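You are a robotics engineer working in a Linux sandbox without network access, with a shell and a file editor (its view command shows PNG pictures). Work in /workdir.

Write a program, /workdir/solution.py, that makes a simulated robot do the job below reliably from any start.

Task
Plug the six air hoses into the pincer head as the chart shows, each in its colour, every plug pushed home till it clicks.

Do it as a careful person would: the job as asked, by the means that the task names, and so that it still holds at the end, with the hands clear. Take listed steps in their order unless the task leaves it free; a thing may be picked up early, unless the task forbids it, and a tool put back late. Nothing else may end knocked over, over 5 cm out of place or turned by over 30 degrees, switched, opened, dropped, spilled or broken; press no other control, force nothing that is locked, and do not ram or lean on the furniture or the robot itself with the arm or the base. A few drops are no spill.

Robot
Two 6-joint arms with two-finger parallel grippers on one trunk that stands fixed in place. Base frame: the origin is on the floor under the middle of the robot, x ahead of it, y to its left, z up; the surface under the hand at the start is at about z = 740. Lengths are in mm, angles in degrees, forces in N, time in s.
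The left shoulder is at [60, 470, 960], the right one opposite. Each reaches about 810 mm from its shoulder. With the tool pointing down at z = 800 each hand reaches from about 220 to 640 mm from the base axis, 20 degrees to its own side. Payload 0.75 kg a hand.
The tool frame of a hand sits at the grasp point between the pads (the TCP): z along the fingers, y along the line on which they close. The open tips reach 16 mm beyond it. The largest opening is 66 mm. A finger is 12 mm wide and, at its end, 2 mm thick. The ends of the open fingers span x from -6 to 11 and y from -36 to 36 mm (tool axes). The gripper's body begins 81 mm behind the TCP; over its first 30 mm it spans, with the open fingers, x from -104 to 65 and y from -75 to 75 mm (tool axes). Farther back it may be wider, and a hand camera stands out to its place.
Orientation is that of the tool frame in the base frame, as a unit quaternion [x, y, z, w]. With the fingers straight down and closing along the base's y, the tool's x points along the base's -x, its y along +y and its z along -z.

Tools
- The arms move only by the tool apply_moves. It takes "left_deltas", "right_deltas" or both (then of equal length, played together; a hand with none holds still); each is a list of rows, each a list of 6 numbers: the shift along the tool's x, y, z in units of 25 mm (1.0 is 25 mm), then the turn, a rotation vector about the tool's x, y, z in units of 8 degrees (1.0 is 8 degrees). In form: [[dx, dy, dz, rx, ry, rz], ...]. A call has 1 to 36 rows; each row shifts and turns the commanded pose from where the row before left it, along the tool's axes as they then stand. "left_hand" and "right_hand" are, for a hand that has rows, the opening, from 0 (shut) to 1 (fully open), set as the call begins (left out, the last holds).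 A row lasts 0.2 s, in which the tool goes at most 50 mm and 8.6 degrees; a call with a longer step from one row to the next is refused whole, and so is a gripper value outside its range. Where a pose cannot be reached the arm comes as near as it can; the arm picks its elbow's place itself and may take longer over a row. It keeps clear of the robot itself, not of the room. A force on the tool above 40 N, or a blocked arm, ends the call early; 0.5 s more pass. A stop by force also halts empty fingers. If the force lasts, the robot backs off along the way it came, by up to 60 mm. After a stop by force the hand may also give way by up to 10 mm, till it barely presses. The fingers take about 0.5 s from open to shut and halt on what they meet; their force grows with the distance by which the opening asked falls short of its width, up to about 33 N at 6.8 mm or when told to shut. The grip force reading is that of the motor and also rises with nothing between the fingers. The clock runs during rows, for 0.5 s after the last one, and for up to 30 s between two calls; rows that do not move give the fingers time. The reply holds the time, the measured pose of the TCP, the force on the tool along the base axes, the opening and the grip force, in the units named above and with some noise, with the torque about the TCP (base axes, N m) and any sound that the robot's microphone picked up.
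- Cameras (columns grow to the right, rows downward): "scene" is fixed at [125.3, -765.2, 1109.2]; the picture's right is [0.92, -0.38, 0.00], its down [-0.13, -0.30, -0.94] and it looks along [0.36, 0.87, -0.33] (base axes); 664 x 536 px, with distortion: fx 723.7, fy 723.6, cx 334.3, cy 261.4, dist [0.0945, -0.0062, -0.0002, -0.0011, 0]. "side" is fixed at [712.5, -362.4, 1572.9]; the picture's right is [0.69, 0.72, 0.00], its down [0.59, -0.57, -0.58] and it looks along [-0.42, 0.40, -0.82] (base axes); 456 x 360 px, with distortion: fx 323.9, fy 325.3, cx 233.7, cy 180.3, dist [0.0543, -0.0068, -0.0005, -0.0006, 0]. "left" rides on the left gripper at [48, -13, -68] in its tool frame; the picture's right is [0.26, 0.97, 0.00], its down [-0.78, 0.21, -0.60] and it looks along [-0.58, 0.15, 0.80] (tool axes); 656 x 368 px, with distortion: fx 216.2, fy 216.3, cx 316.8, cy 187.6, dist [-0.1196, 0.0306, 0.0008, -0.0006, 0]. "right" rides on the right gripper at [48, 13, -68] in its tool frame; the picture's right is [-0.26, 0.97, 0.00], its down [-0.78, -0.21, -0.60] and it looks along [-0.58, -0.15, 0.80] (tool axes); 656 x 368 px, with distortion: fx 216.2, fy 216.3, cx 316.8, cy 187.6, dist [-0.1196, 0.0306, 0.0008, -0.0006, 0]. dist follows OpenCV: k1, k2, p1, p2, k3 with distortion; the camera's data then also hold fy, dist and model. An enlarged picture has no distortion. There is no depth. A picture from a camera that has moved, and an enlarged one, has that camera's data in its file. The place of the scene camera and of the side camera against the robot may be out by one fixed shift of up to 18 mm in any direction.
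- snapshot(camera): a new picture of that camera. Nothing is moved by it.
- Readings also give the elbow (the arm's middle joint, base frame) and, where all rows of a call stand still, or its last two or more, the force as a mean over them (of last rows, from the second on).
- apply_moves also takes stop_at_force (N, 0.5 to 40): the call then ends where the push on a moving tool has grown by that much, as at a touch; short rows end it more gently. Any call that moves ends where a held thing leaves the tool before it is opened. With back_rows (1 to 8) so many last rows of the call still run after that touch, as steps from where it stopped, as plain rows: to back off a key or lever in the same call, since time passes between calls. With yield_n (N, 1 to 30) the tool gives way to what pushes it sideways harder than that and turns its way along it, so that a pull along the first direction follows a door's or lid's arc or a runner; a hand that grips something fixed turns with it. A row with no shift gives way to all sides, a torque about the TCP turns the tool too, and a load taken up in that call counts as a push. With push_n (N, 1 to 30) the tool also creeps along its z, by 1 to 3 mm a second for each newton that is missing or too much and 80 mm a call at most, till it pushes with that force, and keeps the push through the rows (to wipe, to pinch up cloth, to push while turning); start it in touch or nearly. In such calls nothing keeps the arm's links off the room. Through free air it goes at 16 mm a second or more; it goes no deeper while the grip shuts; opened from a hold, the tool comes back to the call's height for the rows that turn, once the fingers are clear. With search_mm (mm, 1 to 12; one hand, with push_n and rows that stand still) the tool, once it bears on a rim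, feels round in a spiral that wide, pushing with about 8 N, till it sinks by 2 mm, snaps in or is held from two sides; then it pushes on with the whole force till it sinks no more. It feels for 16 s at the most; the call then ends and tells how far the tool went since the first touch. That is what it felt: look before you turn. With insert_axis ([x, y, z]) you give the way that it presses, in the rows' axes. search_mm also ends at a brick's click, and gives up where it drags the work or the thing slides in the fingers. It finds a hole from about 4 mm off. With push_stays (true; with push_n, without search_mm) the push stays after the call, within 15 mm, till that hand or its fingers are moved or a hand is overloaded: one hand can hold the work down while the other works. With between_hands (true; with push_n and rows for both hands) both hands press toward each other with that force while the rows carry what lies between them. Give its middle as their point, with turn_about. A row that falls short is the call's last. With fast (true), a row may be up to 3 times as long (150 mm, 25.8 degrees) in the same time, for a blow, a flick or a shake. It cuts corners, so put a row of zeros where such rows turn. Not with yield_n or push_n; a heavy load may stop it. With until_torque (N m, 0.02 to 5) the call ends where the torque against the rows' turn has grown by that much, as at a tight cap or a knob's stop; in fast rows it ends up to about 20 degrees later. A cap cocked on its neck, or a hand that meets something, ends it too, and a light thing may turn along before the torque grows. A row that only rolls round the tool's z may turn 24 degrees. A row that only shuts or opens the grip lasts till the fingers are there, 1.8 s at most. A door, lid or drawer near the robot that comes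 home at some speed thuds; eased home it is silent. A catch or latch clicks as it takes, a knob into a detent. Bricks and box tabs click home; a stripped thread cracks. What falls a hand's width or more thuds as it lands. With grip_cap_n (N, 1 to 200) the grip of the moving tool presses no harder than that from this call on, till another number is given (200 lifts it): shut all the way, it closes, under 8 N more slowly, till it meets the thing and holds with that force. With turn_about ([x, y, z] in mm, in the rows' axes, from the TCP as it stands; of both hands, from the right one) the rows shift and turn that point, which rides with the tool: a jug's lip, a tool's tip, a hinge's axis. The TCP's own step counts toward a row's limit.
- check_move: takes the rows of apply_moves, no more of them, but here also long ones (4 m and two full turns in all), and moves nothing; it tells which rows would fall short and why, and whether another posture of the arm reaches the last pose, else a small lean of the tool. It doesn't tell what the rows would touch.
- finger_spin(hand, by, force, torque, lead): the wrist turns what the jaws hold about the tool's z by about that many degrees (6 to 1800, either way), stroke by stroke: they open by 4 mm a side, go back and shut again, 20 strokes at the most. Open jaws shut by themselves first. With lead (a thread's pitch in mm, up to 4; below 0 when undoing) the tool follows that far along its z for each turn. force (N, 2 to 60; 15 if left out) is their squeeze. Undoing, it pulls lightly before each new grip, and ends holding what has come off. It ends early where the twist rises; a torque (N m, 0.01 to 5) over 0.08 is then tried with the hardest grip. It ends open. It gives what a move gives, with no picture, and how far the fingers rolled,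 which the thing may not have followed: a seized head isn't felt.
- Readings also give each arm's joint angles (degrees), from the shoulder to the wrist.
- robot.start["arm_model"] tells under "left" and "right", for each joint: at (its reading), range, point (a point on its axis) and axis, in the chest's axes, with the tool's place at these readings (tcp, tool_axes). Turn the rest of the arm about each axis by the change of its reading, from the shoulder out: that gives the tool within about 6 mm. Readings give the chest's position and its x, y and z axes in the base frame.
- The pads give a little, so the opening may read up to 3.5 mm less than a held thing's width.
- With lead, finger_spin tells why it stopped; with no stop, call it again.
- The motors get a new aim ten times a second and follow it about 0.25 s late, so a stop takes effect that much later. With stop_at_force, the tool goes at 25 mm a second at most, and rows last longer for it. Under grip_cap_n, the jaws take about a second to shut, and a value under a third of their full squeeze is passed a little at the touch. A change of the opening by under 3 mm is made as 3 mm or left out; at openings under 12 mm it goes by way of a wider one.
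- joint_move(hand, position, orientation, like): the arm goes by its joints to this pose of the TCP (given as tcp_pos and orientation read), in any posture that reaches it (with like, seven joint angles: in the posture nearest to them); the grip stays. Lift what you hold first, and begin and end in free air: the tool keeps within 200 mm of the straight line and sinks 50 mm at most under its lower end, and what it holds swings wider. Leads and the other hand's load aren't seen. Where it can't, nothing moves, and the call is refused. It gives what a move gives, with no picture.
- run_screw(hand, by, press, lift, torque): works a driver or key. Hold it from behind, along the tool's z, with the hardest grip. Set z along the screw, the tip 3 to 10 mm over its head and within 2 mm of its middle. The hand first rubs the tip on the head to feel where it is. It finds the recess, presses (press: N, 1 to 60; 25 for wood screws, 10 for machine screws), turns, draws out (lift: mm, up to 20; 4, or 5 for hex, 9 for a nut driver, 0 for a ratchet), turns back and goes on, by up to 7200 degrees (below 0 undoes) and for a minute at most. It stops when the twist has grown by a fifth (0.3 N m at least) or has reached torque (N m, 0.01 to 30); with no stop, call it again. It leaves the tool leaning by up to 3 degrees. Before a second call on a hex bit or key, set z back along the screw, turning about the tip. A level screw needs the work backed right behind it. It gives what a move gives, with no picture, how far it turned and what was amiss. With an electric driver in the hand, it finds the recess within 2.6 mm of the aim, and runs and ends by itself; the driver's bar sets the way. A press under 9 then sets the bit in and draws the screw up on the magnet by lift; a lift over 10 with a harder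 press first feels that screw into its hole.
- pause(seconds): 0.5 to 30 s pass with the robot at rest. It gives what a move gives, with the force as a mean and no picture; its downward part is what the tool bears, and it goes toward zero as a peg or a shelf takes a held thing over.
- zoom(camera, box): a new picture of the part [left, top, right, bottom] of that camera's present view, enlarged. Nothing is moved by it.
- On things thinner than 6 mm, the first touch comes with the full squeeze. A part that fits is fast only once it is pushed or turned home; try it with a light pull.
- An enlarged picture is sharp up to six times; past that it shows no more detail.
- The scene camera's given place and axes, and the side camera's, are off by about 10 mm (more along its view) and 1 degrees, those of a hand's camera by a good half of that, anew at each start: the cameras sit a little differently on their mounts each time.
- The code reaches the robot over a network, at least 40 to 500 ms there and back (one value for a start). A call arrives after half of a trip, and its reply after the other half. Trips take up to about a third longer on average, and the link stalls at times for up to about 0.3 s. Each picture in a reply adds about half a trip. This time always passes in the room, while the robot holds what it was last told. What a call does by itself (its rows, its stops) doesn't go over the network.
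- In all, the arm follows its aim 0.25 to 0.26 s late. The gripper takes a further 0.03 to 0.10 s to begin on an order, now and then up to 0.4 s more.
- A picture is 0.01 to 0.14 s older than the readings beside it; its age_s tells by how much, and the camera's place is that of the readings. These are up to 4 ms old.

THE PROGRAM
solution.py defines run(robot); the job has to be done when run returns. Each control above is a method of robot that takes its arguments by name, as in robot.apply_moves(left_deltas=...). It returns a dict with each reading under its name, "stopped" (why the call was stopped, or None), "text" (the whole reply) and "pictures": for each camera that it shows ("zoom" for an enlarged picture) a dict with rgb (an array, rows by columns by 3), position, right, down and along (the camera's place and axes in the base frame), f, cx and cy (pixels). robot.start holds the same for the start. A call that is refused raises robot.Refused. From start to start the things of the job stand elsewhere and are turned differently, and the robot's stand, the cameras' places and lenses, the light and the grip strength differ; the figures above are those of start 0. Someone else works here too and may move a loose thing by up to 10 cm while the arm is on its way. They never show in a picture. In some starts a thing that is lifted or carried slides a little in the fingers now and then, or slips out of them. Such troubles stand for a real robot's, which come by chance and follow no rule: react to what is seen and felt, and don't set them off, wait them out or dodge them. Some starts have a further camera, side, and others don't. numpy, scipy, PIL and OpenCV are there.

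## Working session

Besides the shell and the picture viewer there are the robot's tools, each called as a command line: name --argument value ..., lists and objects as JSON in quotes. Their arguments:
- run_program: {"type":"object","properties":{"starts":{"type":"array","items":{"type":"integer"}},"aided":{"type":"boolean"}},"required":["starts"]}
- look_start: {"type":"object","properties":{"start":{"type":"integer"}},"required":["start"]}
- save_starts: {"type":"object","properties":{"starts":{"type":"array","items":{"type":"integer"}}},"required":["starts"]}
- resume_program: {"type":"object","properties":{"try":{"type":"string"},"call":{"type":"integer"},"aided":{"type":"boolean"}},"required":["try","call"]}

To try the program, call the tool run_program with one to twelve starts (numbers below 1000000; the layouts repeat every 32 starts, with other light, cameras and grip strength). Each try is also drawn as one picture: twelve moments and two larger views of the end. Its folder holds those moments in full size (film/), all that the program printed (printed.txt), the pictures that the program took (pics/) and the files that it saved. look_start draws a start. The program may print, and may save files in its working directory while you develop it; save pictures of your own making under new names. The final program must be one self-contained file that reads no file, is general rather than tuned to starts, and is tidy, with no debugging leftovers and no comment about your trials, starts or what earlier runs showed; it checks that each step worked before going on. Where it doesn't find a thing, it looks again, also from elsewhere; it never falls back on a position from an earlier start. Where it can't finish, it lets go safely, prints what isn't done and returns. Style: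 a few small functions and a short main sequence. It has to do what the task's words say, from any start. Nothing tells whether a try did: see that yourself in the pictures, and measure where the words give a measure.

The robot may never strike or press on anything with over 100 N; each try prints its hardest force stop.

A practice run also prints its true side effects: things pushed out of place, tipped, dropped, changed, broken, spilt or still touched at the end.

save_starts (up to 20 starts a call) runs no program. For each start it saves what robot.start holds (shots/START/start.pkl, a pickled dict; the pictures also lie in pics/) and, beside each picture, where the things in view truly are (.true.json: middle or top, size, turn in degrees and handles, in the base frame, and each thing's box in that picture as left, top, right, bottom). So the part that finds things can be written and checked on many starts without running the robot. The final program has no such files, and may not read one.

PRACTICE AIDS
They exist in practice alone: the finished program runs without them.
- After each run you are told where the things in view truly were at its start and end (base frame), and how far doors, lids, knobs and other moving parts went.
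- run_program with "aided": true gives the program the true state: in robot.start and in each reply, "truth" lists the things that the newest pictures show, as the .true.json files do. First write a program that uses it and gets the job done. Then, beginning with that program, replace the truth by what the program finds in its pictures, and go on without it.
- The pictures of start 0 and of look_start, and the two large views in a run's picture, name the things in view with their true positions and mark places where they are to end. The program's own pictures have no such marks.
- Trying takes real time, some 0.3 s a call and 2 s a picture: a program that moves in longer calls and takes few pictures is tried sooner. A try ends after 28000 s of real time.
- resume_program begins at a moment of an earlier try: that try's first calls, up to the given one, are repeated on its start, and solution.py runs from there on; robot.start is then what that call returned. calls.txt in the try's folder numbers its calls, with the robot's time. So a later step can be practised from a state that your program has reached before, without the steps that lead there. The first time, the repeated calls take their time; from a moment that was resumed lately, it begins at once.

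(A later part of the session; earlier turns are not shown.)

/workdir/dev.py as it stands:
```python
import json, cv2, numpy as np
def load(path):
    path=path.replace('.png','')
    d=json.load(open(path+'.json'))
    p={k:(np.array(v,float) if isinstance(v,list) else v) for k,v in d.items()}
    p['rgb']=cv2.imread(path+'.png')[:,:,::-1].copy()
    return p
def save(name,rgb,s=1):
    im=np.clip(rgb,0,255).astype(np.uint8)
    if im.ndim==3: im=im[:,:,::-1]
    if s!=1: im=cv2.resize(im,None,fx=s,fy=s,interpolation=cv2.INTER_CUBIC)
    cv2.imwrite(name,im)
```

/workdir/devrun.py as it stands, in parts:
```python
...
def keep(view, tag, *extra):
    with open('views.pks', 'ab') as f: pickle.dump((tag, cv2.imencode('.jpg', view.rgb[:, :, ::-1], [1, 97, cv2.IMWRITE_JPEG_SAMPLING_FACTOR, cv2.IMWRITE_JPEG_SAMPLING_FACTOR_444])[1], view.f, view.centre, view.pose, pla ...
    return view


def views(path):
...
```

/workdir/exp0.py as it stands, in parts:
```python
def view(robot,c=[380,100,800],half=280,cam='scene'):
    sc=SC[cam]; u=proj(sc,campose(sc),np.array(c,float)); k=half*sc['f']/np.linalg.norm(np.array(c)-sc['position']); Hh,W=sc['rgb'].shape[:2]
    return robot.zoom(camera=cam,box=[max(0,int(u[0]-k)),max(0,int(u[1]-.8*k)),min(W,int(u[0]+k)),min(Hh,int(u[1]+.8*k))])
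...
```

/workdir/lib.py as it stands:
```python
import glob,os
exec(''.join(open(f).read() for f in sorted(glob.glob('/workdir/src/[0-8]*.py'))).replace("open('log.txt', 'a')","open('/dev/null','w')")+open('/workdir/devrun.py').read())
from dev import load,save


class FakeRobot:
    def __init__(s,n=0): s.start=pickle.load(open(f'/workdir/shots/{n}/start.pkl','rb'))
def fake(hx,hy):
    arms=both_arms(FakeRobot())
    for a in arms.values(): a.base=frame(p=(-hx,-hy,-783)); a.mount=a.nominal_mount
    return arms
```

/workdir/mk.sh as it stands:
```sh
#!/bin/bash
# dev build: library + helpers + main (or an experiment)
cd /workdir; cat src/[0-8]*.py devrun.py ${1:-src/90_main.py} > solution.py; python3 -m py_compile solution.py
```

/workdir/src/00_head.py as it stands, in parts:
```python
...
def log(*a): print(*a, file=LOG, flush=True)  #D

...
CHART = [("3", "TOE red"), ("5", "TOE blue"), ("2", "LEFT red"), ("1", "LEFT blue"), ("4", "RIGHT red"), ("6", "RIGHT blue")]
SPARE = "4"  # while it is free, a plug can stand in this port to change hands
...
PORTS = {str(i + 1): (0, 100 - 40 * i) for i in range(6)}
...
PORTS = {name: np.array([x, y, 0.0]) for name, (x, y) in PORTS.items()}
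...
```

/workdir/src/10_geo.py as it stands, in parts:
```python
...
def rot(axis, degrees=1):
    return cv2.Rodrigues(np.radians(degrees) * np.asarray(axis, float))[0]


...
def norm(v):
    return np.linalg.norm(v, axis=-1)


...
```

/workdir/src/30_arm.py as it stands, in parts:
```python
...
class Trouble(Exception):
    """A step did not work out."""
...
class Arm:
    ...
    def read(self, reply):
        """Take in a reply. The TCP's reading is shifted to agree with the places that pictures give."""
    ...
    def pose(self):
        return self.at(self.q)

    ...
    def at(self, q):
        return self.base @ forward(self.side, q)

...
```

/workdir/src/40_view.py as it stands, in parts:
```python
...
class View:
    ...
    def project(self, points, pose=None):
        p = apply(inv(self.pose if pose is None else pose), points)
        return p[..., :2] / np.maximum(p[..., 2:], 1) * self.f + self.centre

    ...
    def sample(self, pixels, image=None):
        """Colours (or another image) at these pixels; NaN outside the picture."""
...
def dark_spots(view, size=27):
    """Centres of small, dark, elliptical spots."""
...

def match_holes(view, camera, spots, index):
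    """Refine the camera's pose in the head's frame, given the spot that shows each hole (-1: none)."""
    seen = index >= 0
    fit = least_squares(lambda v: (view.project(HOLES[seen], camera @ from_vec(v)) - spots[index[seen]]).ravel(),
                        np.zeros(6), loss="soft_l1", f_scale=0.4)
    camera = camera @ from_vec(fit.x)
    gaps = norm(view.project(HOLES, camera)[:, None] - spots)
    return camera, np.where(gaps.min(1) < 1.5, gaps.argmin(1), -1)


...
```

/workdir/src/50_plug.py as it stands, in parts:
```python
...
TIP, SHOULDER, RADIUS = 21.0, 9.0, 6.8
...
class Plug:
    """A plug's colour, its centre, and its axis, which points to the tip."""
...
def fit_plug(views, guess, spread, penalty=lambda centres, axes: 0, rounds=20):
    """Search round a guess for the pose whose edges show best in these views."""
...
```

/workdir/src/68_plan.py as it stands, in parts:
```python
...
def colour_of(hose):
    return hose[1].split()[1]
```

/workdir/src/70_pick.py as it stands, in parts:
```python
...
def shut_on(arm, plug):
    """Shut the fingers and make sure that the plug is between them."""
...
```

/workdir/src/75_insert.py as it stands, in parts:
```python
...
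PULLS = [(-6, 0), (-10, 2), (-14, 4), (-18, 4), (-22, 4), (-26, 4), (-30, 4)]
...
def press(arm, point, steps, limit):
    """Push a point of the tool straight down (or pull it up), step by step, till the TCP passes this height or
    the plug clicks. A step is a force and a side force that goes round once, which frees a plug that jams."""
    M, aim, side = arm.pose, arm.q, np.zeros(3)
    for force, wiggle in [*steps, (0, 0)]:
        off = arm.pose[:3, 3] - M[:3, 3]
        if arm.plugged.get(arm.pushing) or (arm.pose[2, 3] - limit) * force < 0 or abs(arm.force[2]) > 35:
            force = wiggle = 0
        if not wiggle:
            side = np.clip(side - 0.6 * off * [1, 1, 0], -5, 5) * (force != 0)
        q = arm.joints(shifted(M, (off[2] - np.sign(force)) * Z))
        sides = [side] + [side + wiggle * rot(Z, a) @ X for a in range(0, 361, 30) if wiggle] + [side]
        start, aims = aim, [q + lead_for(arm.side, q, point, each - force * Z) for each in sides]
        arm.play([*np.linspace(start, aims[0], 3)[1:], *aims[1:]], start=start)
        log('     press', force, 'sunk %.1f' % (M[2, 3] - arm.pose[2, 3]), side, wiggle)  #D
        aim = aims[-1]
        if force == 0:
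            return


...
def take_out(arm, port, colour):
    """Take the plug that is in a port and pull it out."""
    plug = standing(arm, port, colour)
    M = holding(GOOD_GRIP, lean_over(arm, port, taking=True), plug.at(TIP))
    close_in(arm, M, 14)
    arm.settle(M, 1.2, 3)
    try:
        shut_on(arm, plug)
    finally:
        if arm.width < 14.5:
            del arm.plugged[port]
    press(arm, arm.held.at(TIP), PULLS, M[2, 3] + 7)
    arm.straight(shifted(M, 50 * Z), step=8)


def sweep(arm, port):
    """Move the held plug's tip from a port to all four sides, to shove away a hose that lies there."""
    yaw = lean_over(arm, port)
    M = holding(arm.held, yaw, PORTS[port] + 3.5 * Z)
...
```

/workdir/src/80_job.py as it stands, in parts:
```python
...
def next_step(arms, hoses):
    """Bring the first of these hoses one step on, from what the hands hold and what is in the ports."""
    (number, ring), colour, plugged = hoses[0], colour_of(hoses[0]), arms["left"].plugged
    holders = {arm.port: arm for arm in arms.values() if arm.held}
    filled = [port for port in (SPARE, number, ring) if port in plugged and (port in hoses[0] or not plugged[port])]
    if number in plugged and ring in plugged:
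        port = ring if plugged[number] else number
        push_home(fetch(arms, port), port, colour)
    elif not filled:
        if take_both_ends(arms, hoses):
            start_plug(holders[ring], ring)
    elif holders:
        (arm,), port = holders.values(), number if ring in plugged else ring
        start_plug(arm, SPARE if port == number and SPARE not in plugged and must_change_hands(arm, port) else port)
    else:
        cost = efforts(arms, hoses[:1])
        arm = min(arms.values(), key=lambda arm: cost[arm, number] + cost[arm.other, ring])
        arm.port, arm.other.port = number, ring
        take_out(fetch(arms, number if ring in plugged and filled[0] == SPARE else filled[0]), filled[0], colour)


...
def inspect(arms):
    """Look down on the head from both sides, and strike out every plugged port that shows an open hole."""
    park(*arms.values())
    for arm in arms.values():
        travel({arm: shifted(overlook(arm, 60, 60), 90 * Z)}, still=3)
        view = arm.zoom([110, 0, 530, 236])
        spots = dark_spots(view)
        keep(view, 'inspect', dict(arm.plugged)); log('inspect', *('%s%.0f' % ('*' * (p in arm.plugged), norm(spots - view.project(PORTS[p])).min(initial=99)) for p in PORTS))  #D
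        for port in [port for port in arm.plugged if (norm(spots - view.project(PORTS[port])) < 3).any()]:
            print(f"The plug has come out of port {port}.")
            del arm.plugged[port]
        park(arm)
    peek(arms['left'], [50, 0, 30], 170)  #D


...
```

View /workdir/v/a.png

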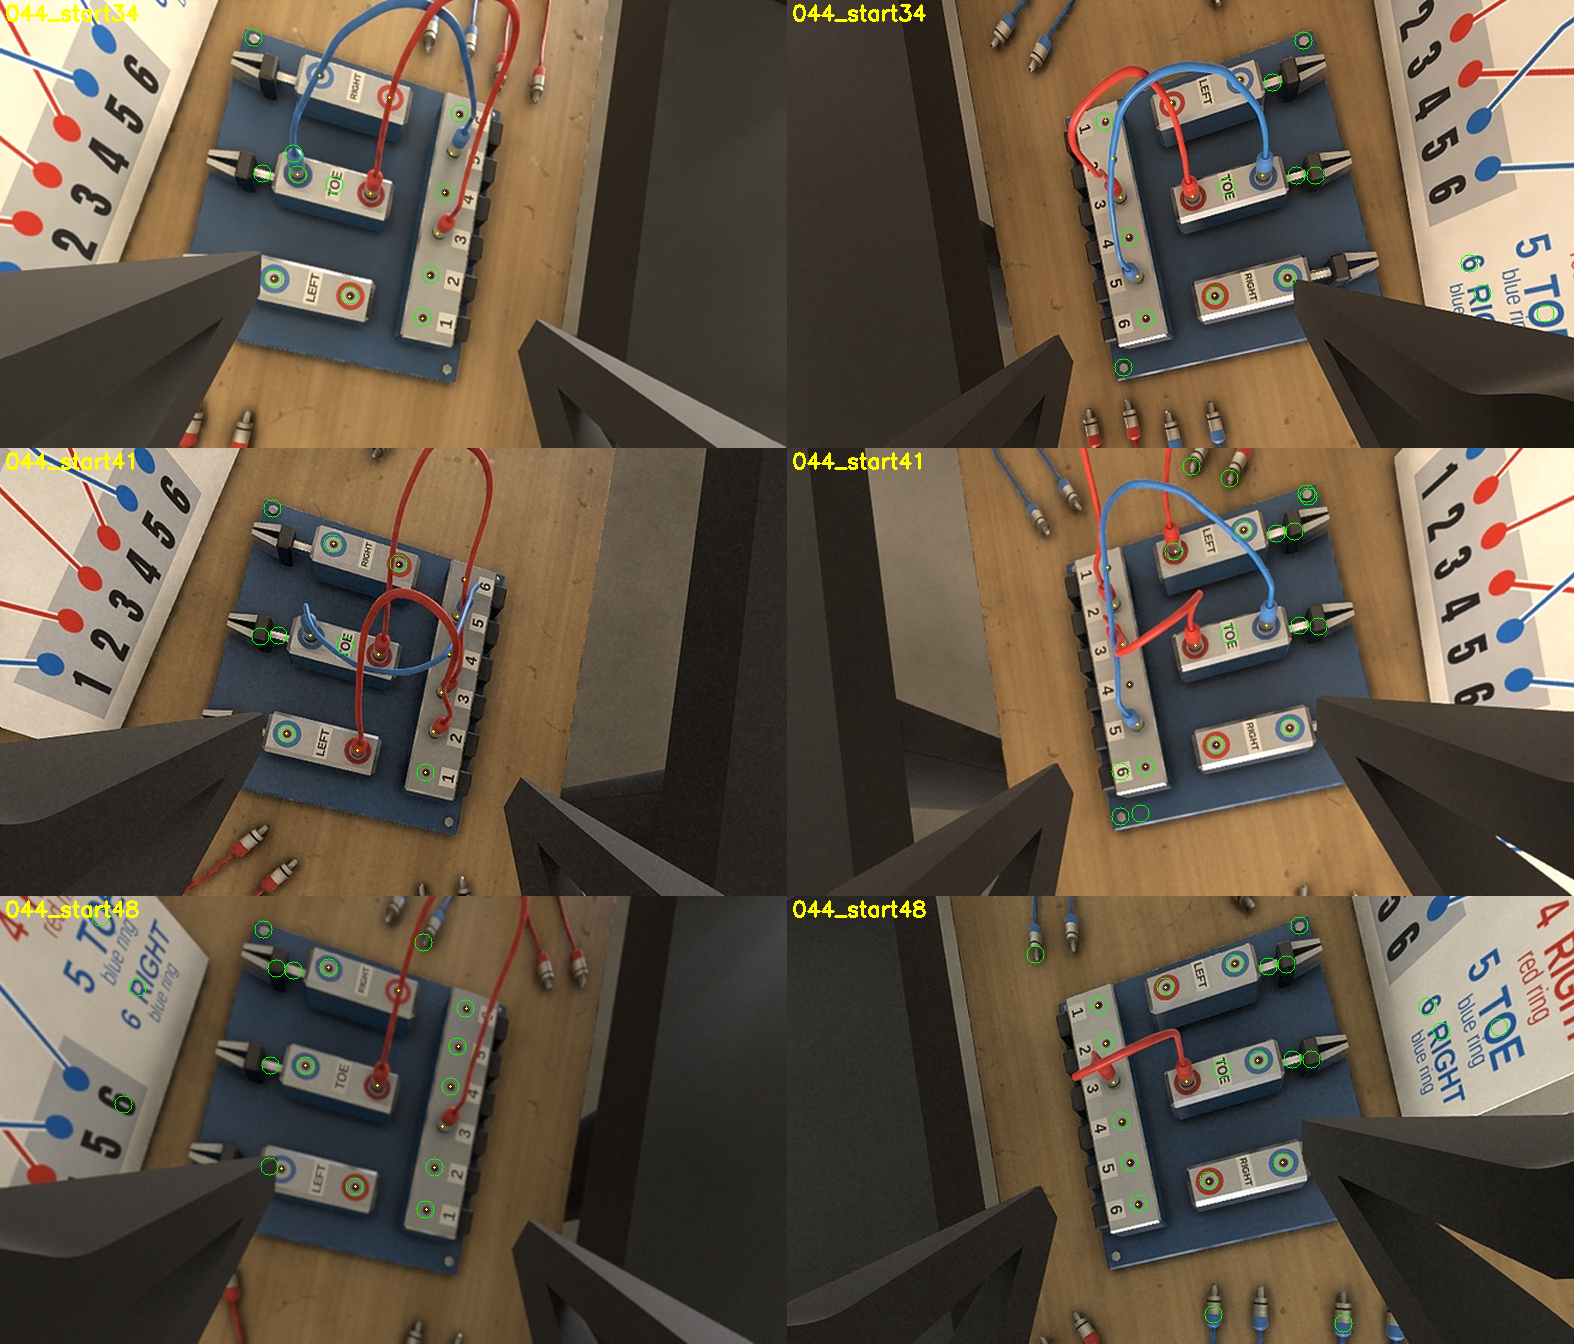

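```bash
cd /workdir && cat > t6.py <<'E'
from lib import *
COL={p:colour_of(h) for h in CHART for p in h}
def openness(view, port):
    rim=np.array([rot(Z,a)@X for a in range(0,360,30)])
    best=0
    for d in [np.array([x,y,0]) for x in (-1,0,1) for y in (-1,0,1)]:
        inner,outer=(view.sample(view.project(PORTS[port]+d+r*rim)).min(-1) for r in (1.5,5.3))
        best=max(best,np.nan_to_num(np.percentile(outer,20)/inner.max()))
    return best
rows=[]
for d in sorted(glob.glob('runs/044*')):
    for k,(t,v,e) in enumerate([x for x in views(d[5:]) if x[0]=='inspect']):
        for p in PORTS:
            s=fit_plug([v],Plug(COL[p],PORTS[p]+9*Z,-Z),(1,.02),rounds=8).score
            rows.append((p in e[0] or (p in('TOE blue',) and '5' in e[0]) or (p=='LEFT red' and '2' in e[0]) or (p=='TOE red' and '3' in e[0]),p.isdigit(),openness(v,p),s,d[5:],k,p))
np.set_printoptions(precision=2)
for pl in (True,False):
  for dg in (True,False):
    a=np.array([r[2:4] for r in rows if r[0]==pl and r[1]==dg]); print('plugged' if pl else 'empty','row' if dg else 'ring',len(a),'open',np.percentile(a[:,0],[0,5,25,50,95,100]),'score',np.percentile(a[:,1],[0,5,25,50,95,100]))
E
python3 t6.py
```

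```text
plugged row 80 open [0.59 0.65 0.71 0.76 0.88 1.11] score [0.21 0.26 0.31 0.35 0.44 0.49]
plugged ring 80 open [0.55 0.66 0.74 0.8  0.92 1.03] score [0.26 0.3  0.34 0.37 0.44 0.51]
empty row 220 open [0.53 1.23 2.43 2.62 3.1  3.29] score [0.15 0.19 0.21 0.22 0.34 0.39]
empty ring 220 open [0.64 0.98 2.35 2.61 3.15 3.44] score [0.12 0.23 0.26 0.29 0.38 0.44]
```

```bash
cd /workdir && for s in 38 40 44 34; do echo == $s; n=$(grep -n "^inspect" runs/044_start$s/log.txt | tail -1 | cut -d: -f1); sed -n "$n,\$p" runs/044_start$s/log.txt | sed -n '/^shut/,/^TROUBLE/p' | sed '/^TROUBLE/q' | grep -v '^route\|press' | sed 's/ \+/ /g; s/\[ /[/g; s/q \[[^]]*\]//; s/stopped in row.*/STOP/' | cut -c1-110 | head -14; done
```

```text
== 38
shut [8.9 0. 12.9] [7.4 0. 6.7]
 r 680.3 p [-0.2 -63.5 24.3] e [-2. -4.1 -9. ] F [-3.4 -4. -3.8]  w 12.5 
 r 684.4 p [-0.2 -63.4 24.4] e [-3.3 -6.7 -14.3] F [-1.9 -6.3 -6. ]  w 12.5 
 r 688.4 p [0.3 -63.1 25. ] e [-4. -9.1 -19.3] F [-1.4 -5.5 -8.9]  w 12.5 
 r 692.5 p [0.5 -63.1 26. ] e [-4.9 -11.8 -24.4] F [-0.1 -4.3 -13.2]  w 12.5 
 r 696.5 p [0.7 -62.8 27.3] e [-5.7 -14. -29.7] F [-0.8 -7.6 -16. ]  w 12.5 
 r 700.6 p [0.6 -61.4 30.4] e [-6.9 -15. -33.6] F [0.6 -4.9 -18.8]  w 12.5 
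 r 704.7 p [1.2 -59.5 35.5] e [-7.2 -15.4 -37.3] F [1.6 -4.2 -20.7]  w 12.0 
 r 706.1 p [0.8 -59.1 35.7] e [0.8 4.5 0.2] F [0.5 0.9 2.3]  w 12.0 
 r 708.2 p [-3.7 -70.6 54.4] e [-3.7 -5.9 -20.3] F [8.8 7. -17.3]  w 2.0 
TROUBLE a plug slipped out of the fingers 708.2
== 40
shut [9. 0. 13.] [7.4 -0. 6.7]
 r 766.5 p [0.4 -63.5 24.3] e [-2.6 -3.8 -10.9] F [-2.7 -4.7 -1.6]  w 12.4 
 r 770.8 p [-0.2 -63.5 24.5] e [-4.8 -6.4 -17.1] F [-2.4 -4.9 -4.9]  w 12.4 
 r 775.1 p [0.1 -63.6 25. ] e [-6.1 -9. -23.6] F [-0.9 -3.1 -10.1]  w 12.4 
 r 779.5 p [0.2 -63. 25.7] e [-7.6 -10.9 -30.1] F [0. -3.7 -13.9]  w 12.4 
 r 783.7 p [0.6 -63.2 26.8] e [-8.6 -13.6 -36.6] F [0.5 -3. -17.9]  w 12.5 
 r 788.0 p [0.6 -62.5 28.1] e [-9.9 -15.2 -43.1] F [0.5 -4.7 -19. ]  w 12.5 
 r 792.3 p [0.7 -62.7 29.4] e [-11.1 -17.6 -50. ] F [1.3 -3.8 -25.2]  w 12.5 
 r 794.0 p [0.2 -62.7 30. ] e [-0.3 1.1 0.6] F [2.9 2. 0.3]  w 12.5 
 r 796.3 p [-1.9 -70.1 41.4] e [-1.9 -5.4 -33.3] F [13.1 12.9 -23. ]  w 12.1 
 r 798.7 p [-5.1 -78.1 52.2] e [18. 73.4 -177.8] F [5.1 7.1 -8.3]  w 2.3 STOP
TROUBLE STOP
== 44
shut [9.3 0. 13.5] [7.5 -0. 6.7]
 r 651.8 p [0.5 -63.8 24.8] e [-2.2 -4.4 -11.4] F [-3.3 -6. -2.8]  w 12.5 
 r 655.8 p [0.2 -63.5 24.8] e [-3.7 -7. -18.1] F [-0.9 -5. -5.6]  w 12.5 
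 r 659.8 p [0.3 -63.5 25.1] e [-5. -9.9 -24.9] F [-2.9 -6.5 -12.1]  w 12.5 
 r 663.8 p [0.4 -63.3 25.5] e [-6. -12.5 -31.8] F [-3. -6.9 -14. ]  w 12.5 
 r 667.7 p [0.3 -62.8 26.3] e [-7.2 -14.6 -38.4] F [-2.4 -7.2 -17. ]  w 12.5 
 r 671.7 p [0.4 -62.4 27.6] e [-8.3 -16.8 -45.1] F [-4. -7.3 -18.9]  w 12.5 
 r 675.7 p [0.6 -62. 29. ] e [-9. -18.8 -52.3] F [-3.1 -8.5 -21.1]  w 12.5 
 r 677.1 p [0.6 -62. 29.6] e [-0. 1.9 0.6] F [-2.8 -7.3 6.4]  w 12.5 
 r 679.2 p [-0.7 -68.7 35.1] e [-0.7 -4. -39.6] F [0.4 3.2 -4.2]  w 12.5 STOP
TROUBLE STOP
== 34
shut [9. 0. 14.6] [7.4 -0. 6.7]
 r 653.8 p [2.2 -64.2 25.5] e [-1.5 -3.1 -7.7] F [-3.5 -4.2 -2.7]  w 12.4 
 r 657.9 p [2. -64.2 25.7] e [-2.5 -5.2 -12. ] F [1.2 -4. -8. ]  w 12.4 
 r 662.0 p [1.9 -63.8 26.8] e [-3.5 -6.9 -15.8] F [-2.7 -5.5 -10.7]  w 12.4 
 r 666.0 p [1.9 -63.5 28.6] e [-4.2 -8.7 -19.6] F [-0.8 -3.5 -15.3]  w 12.4 
 r 670.1 p [2.4 -63.3 30.8] e [-4.6 -10.5 -24. ] F [1. -4.7 -16.7]  w 12.4 
 r 674.2 p [7.7 -50.2 56.4] e [0. 0.7 -5.4] F [0.6 0. -2.5]  w 12.4 heard: pop
 r 675.7 p [4.4 -62.4 51.5] e [2.2 1.9 -4.9] F [5.2 2.1 -4.3]  w 12.4 
 r 677.4 p [2. -63.8 74.3] e [0.4 0.6 -0.3] F [4.3 1.9 -4.1]  w 12.4 
 r 685.3 p [-1.3 -67.5 204.9] e [-3.2 -3.7 -25.1] F [0.8 0.1 -4.2]  w 12.4 
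 r 687.4 p [-0.9 -67.4 224.7] e [-2.8 -3.5 -5.3] F [0.5 -0.4 -3.8]  w 12.4 
 r 692.8 p [-1. -67.6 438.1] e [-2.9 -3.8 -106.9] F [-1.6 -2.6 -3.5]  w 0.0 STOP
TROUBLE STOP
```

```bash
cd /workdir && python3 - <<'E'
def sub(f,a,b):
    s=open(f).read(); assert s.count(a)==1,(f,a); open(f,'w').write(s.replace(a,b))
sub('src/40_view.py','''def match_holes(''','''def hole_contrast(view, port):
    """How much brighter it is all round a port than in its middle: about 1 with a plug in it, over 2 if it is open."""
    middles = PORTS[port] + np.stack(np.meshgrid([-1, 0, 1], [-1, 0, 1], [0]), -1).reshape(-1, 1, 3)
    rim = np.array([rot(Z, angle) @ X for angle in range(0, 360, 30)])
    inner, outer = (np.nan_to_num(view.sample(view.project(middles + r * rim))).min(-1) for r in (1.5, 5.3))
    return (np.percentile(outer, 20, axis=1) / (inner.max(1) + 1)).max()


def match_holes(''')
sub('src/80_job.py','''        spots = dark_spots(view)
        keep(view, 'inspect', dict(arm.plugged)); log('inspect', *('%s%.0f' % ('*' * (p in arm.plugged), norm(spots - view.project(PORTS[p])).min(initial=99)) for p in PORTS))  #D
        for port in [port for port in arm.plugged if (norm(spots - view.project(PORTS[port])) < 3).any()]:
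''','''        keep(view, 'inspect', dict(arm.plugged)); log('inspect', *('%s%.1f' % ('*' * (p in arm.plugged), hole_contrast(view, p)) for p in PORTS))  #D
        for port in [port for port in arm.plugged if hole_contrast(view, port) > 1.9]:
''')
sub('src/80_job.py','(port in hoses[0] or not plugged[port])]','(port in hoses[0] or dict(CHART)[SPARE] not in plugged)]')
sub('src/75_insert.py','''    """Push a point of the tool straight down (or pull it up), step by step, till the TCP passes this height or
    the plug clicks. A step is a force and a side force that goes round once, which frees a plug that jams."""
''','''    """Push a point of the tool straight down (or pull it up), step by step, till the TCP passes this height or the
    plug clicks; tells whether it came to that. A step is a force, and a side force that goes round to free a jam."""
''')
sub('src/75_insert.py','''        if arm.plugged.get(arm.pushing) or (arm.pose[2, 3] - limit) * force < 0 or abs(arm.force[2]) > 35:
''','''        there = arm.pose[2, 3] > limit if steps[0][0] < 0 else arm.pose[2, 3] < limit or arm.plugged.get(arm.pushing)
        if there or abs(arm.force[2]) > 35:
''')
sub('src/75_insert.py','''        if force == 0:
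            return
''','''        if force == 0:
            return there
''')
sub('src/75_insert.py','''    try:
        shut_on(arm, plug)
    finally:
        if arm.width < 14.5:
            del arm.plugged[port]
    press(arm, arm.held.at(TIP), PULLS, M[2, 3] + 7)
''','''    try:
        shut_on(arm, plug)
    finally:
        if arm.width < 1:
            del arm.plugged[port]
    arm.pushing = port
    if not press(arm, arm.held.at(TIP), PULLS, M[2, 3] + (16 if arm.plugged[port] else 7)):
        raise Trouble(f"the plug is stuck in port {port}")
    del arm.plugged[port]
    arm.pushing = None
''')
E
cat > t6.py <<'E'
from lib import *
rows=[]
for d in sorted(glob.glob('runs/044*')):
    for k,(t,v,e) in enumerate([x for x in views(d[5:]) if x[0]=='inspect']):
        for p in PORTS: rows.append((p in e[0] or any(p==r and n in e[0] for n,r in CHART),hole_contrast(v,p)))
np.set_printoptions(precision=2)
for pl in (True,False): a=[r[1] for r in rows if r[0]==pl]; print(pl,len(a),np.percentile(a,[0,5,10,25,50,95,100]))
E
python3 t6.py; ./mk.sh; for d in runs/04[34]*; do awk '/^above/{s=1} /^stands/{s=0} s&&/snap/{print FILENAME, FNR}' $d/log.txt; done; grep -h "^shut" -B1 runs/043*/log.txt | grep -o "w [0-9.]*" | sort | uniq -c; sed -n '/^def press/,/^def lean_over/p;/^def take_out/,/^def sweep/p' src/75_insert.py
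```

```text
True 160 [0.54 0.64 0.66 0.71 0.77 0.9  1.09]
False 440 [0.52 1.06 1.32 2.34 2.56 3.02 3.34]
      1 w 11.9
     57 w 12.2
      9 w 12.3
      3 w 12.4
     68 w 12.5
     26 w 12.6
      5 w 12.7
      1 w 13.3
def press(arm, point, steps, limit):
    """Push a point of the tool straight down (or pull it up), step by step, till the TCP passes this height or the
    plug clicks; tells whether it came to that. A step is a force, and a side force that goes round to free a jam."""
    M, aim, side = arm.pose, arm.q, np.zeros(3)
    for force, wiggle in [*steps, (0, 0)]:
        off = arm.pose[:3, 3] - M[:3, 3]
        there = arm.pose[2, 3] > limit if steps[0][0] < 0 else arm.pose[2, 3] < limit or arm.plugged.get(arm.pushing)
        if there or abs(arm.force[2]) > 35:
            force = wiggle = 0
        if not wiggle:
            side = np.clip(side - 0.6 * off * [1, 1, 0], -5, 5) * (force != 0)
        q = arm.joints(shifted(M, (off[2] - np.sign(force)) * Z))
        sides = [side] + [side + wiggle * rot(Z, a) @ X for a in range(0, 361, 30) if wiggle] + [side]
        start, aims = aim, [q + lead_for(arm.side, q, point, each - force * Z) for each in sides]
        arm.play([*np.linspace(start, aims[0], 3)[1:], *aims[1:]], start=start)
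        log('     press', force, 'sunk %.1f' % (M[2, 3] - arm.pose[2, 3]), side, wiggle)  #D
        aim = aims[-1]
        if force == 0:
            return there


def lean_over(arm, port, **options):
def take_out(arm, port, colour):
    """Take the plug that is in a port and pull it out."""
    plug = standing(arm, port, colour)
    M = holding(GOOD_GRIP, lean_over(arm, port, taking=True), plug.at(TIP))
    close_in(arm, M, 14)
    arm.settle(M, 1.2, 3)
    try:
        shut_on(arm, plug)
    finally:
        if arm.width < 1:
            del arm.plugged[port]
    arm.pushing = port
    if not press(arm, arm.held.at(TIP), PULLS, M[2, 3] + (16 if arm.plugged[port] else 7)):
        raise Trouble(f"the plug is stuck in port {port}")
    del arm.plugged[port]
    arm.pushing = None
    arm.straight(shifted(M, 50 * Z), step=8)


def sweep(arm, port):
```

```bash
cd /workdir && sed -i 's/        if arm.width < 1:$/        if arm.width < 10:/' src/75_insert.py && grep -n "arm.width < 10" src/*.py && ./mk.sh
```

```text
src/75_insert.py:114:        if arm.width < 10:
```

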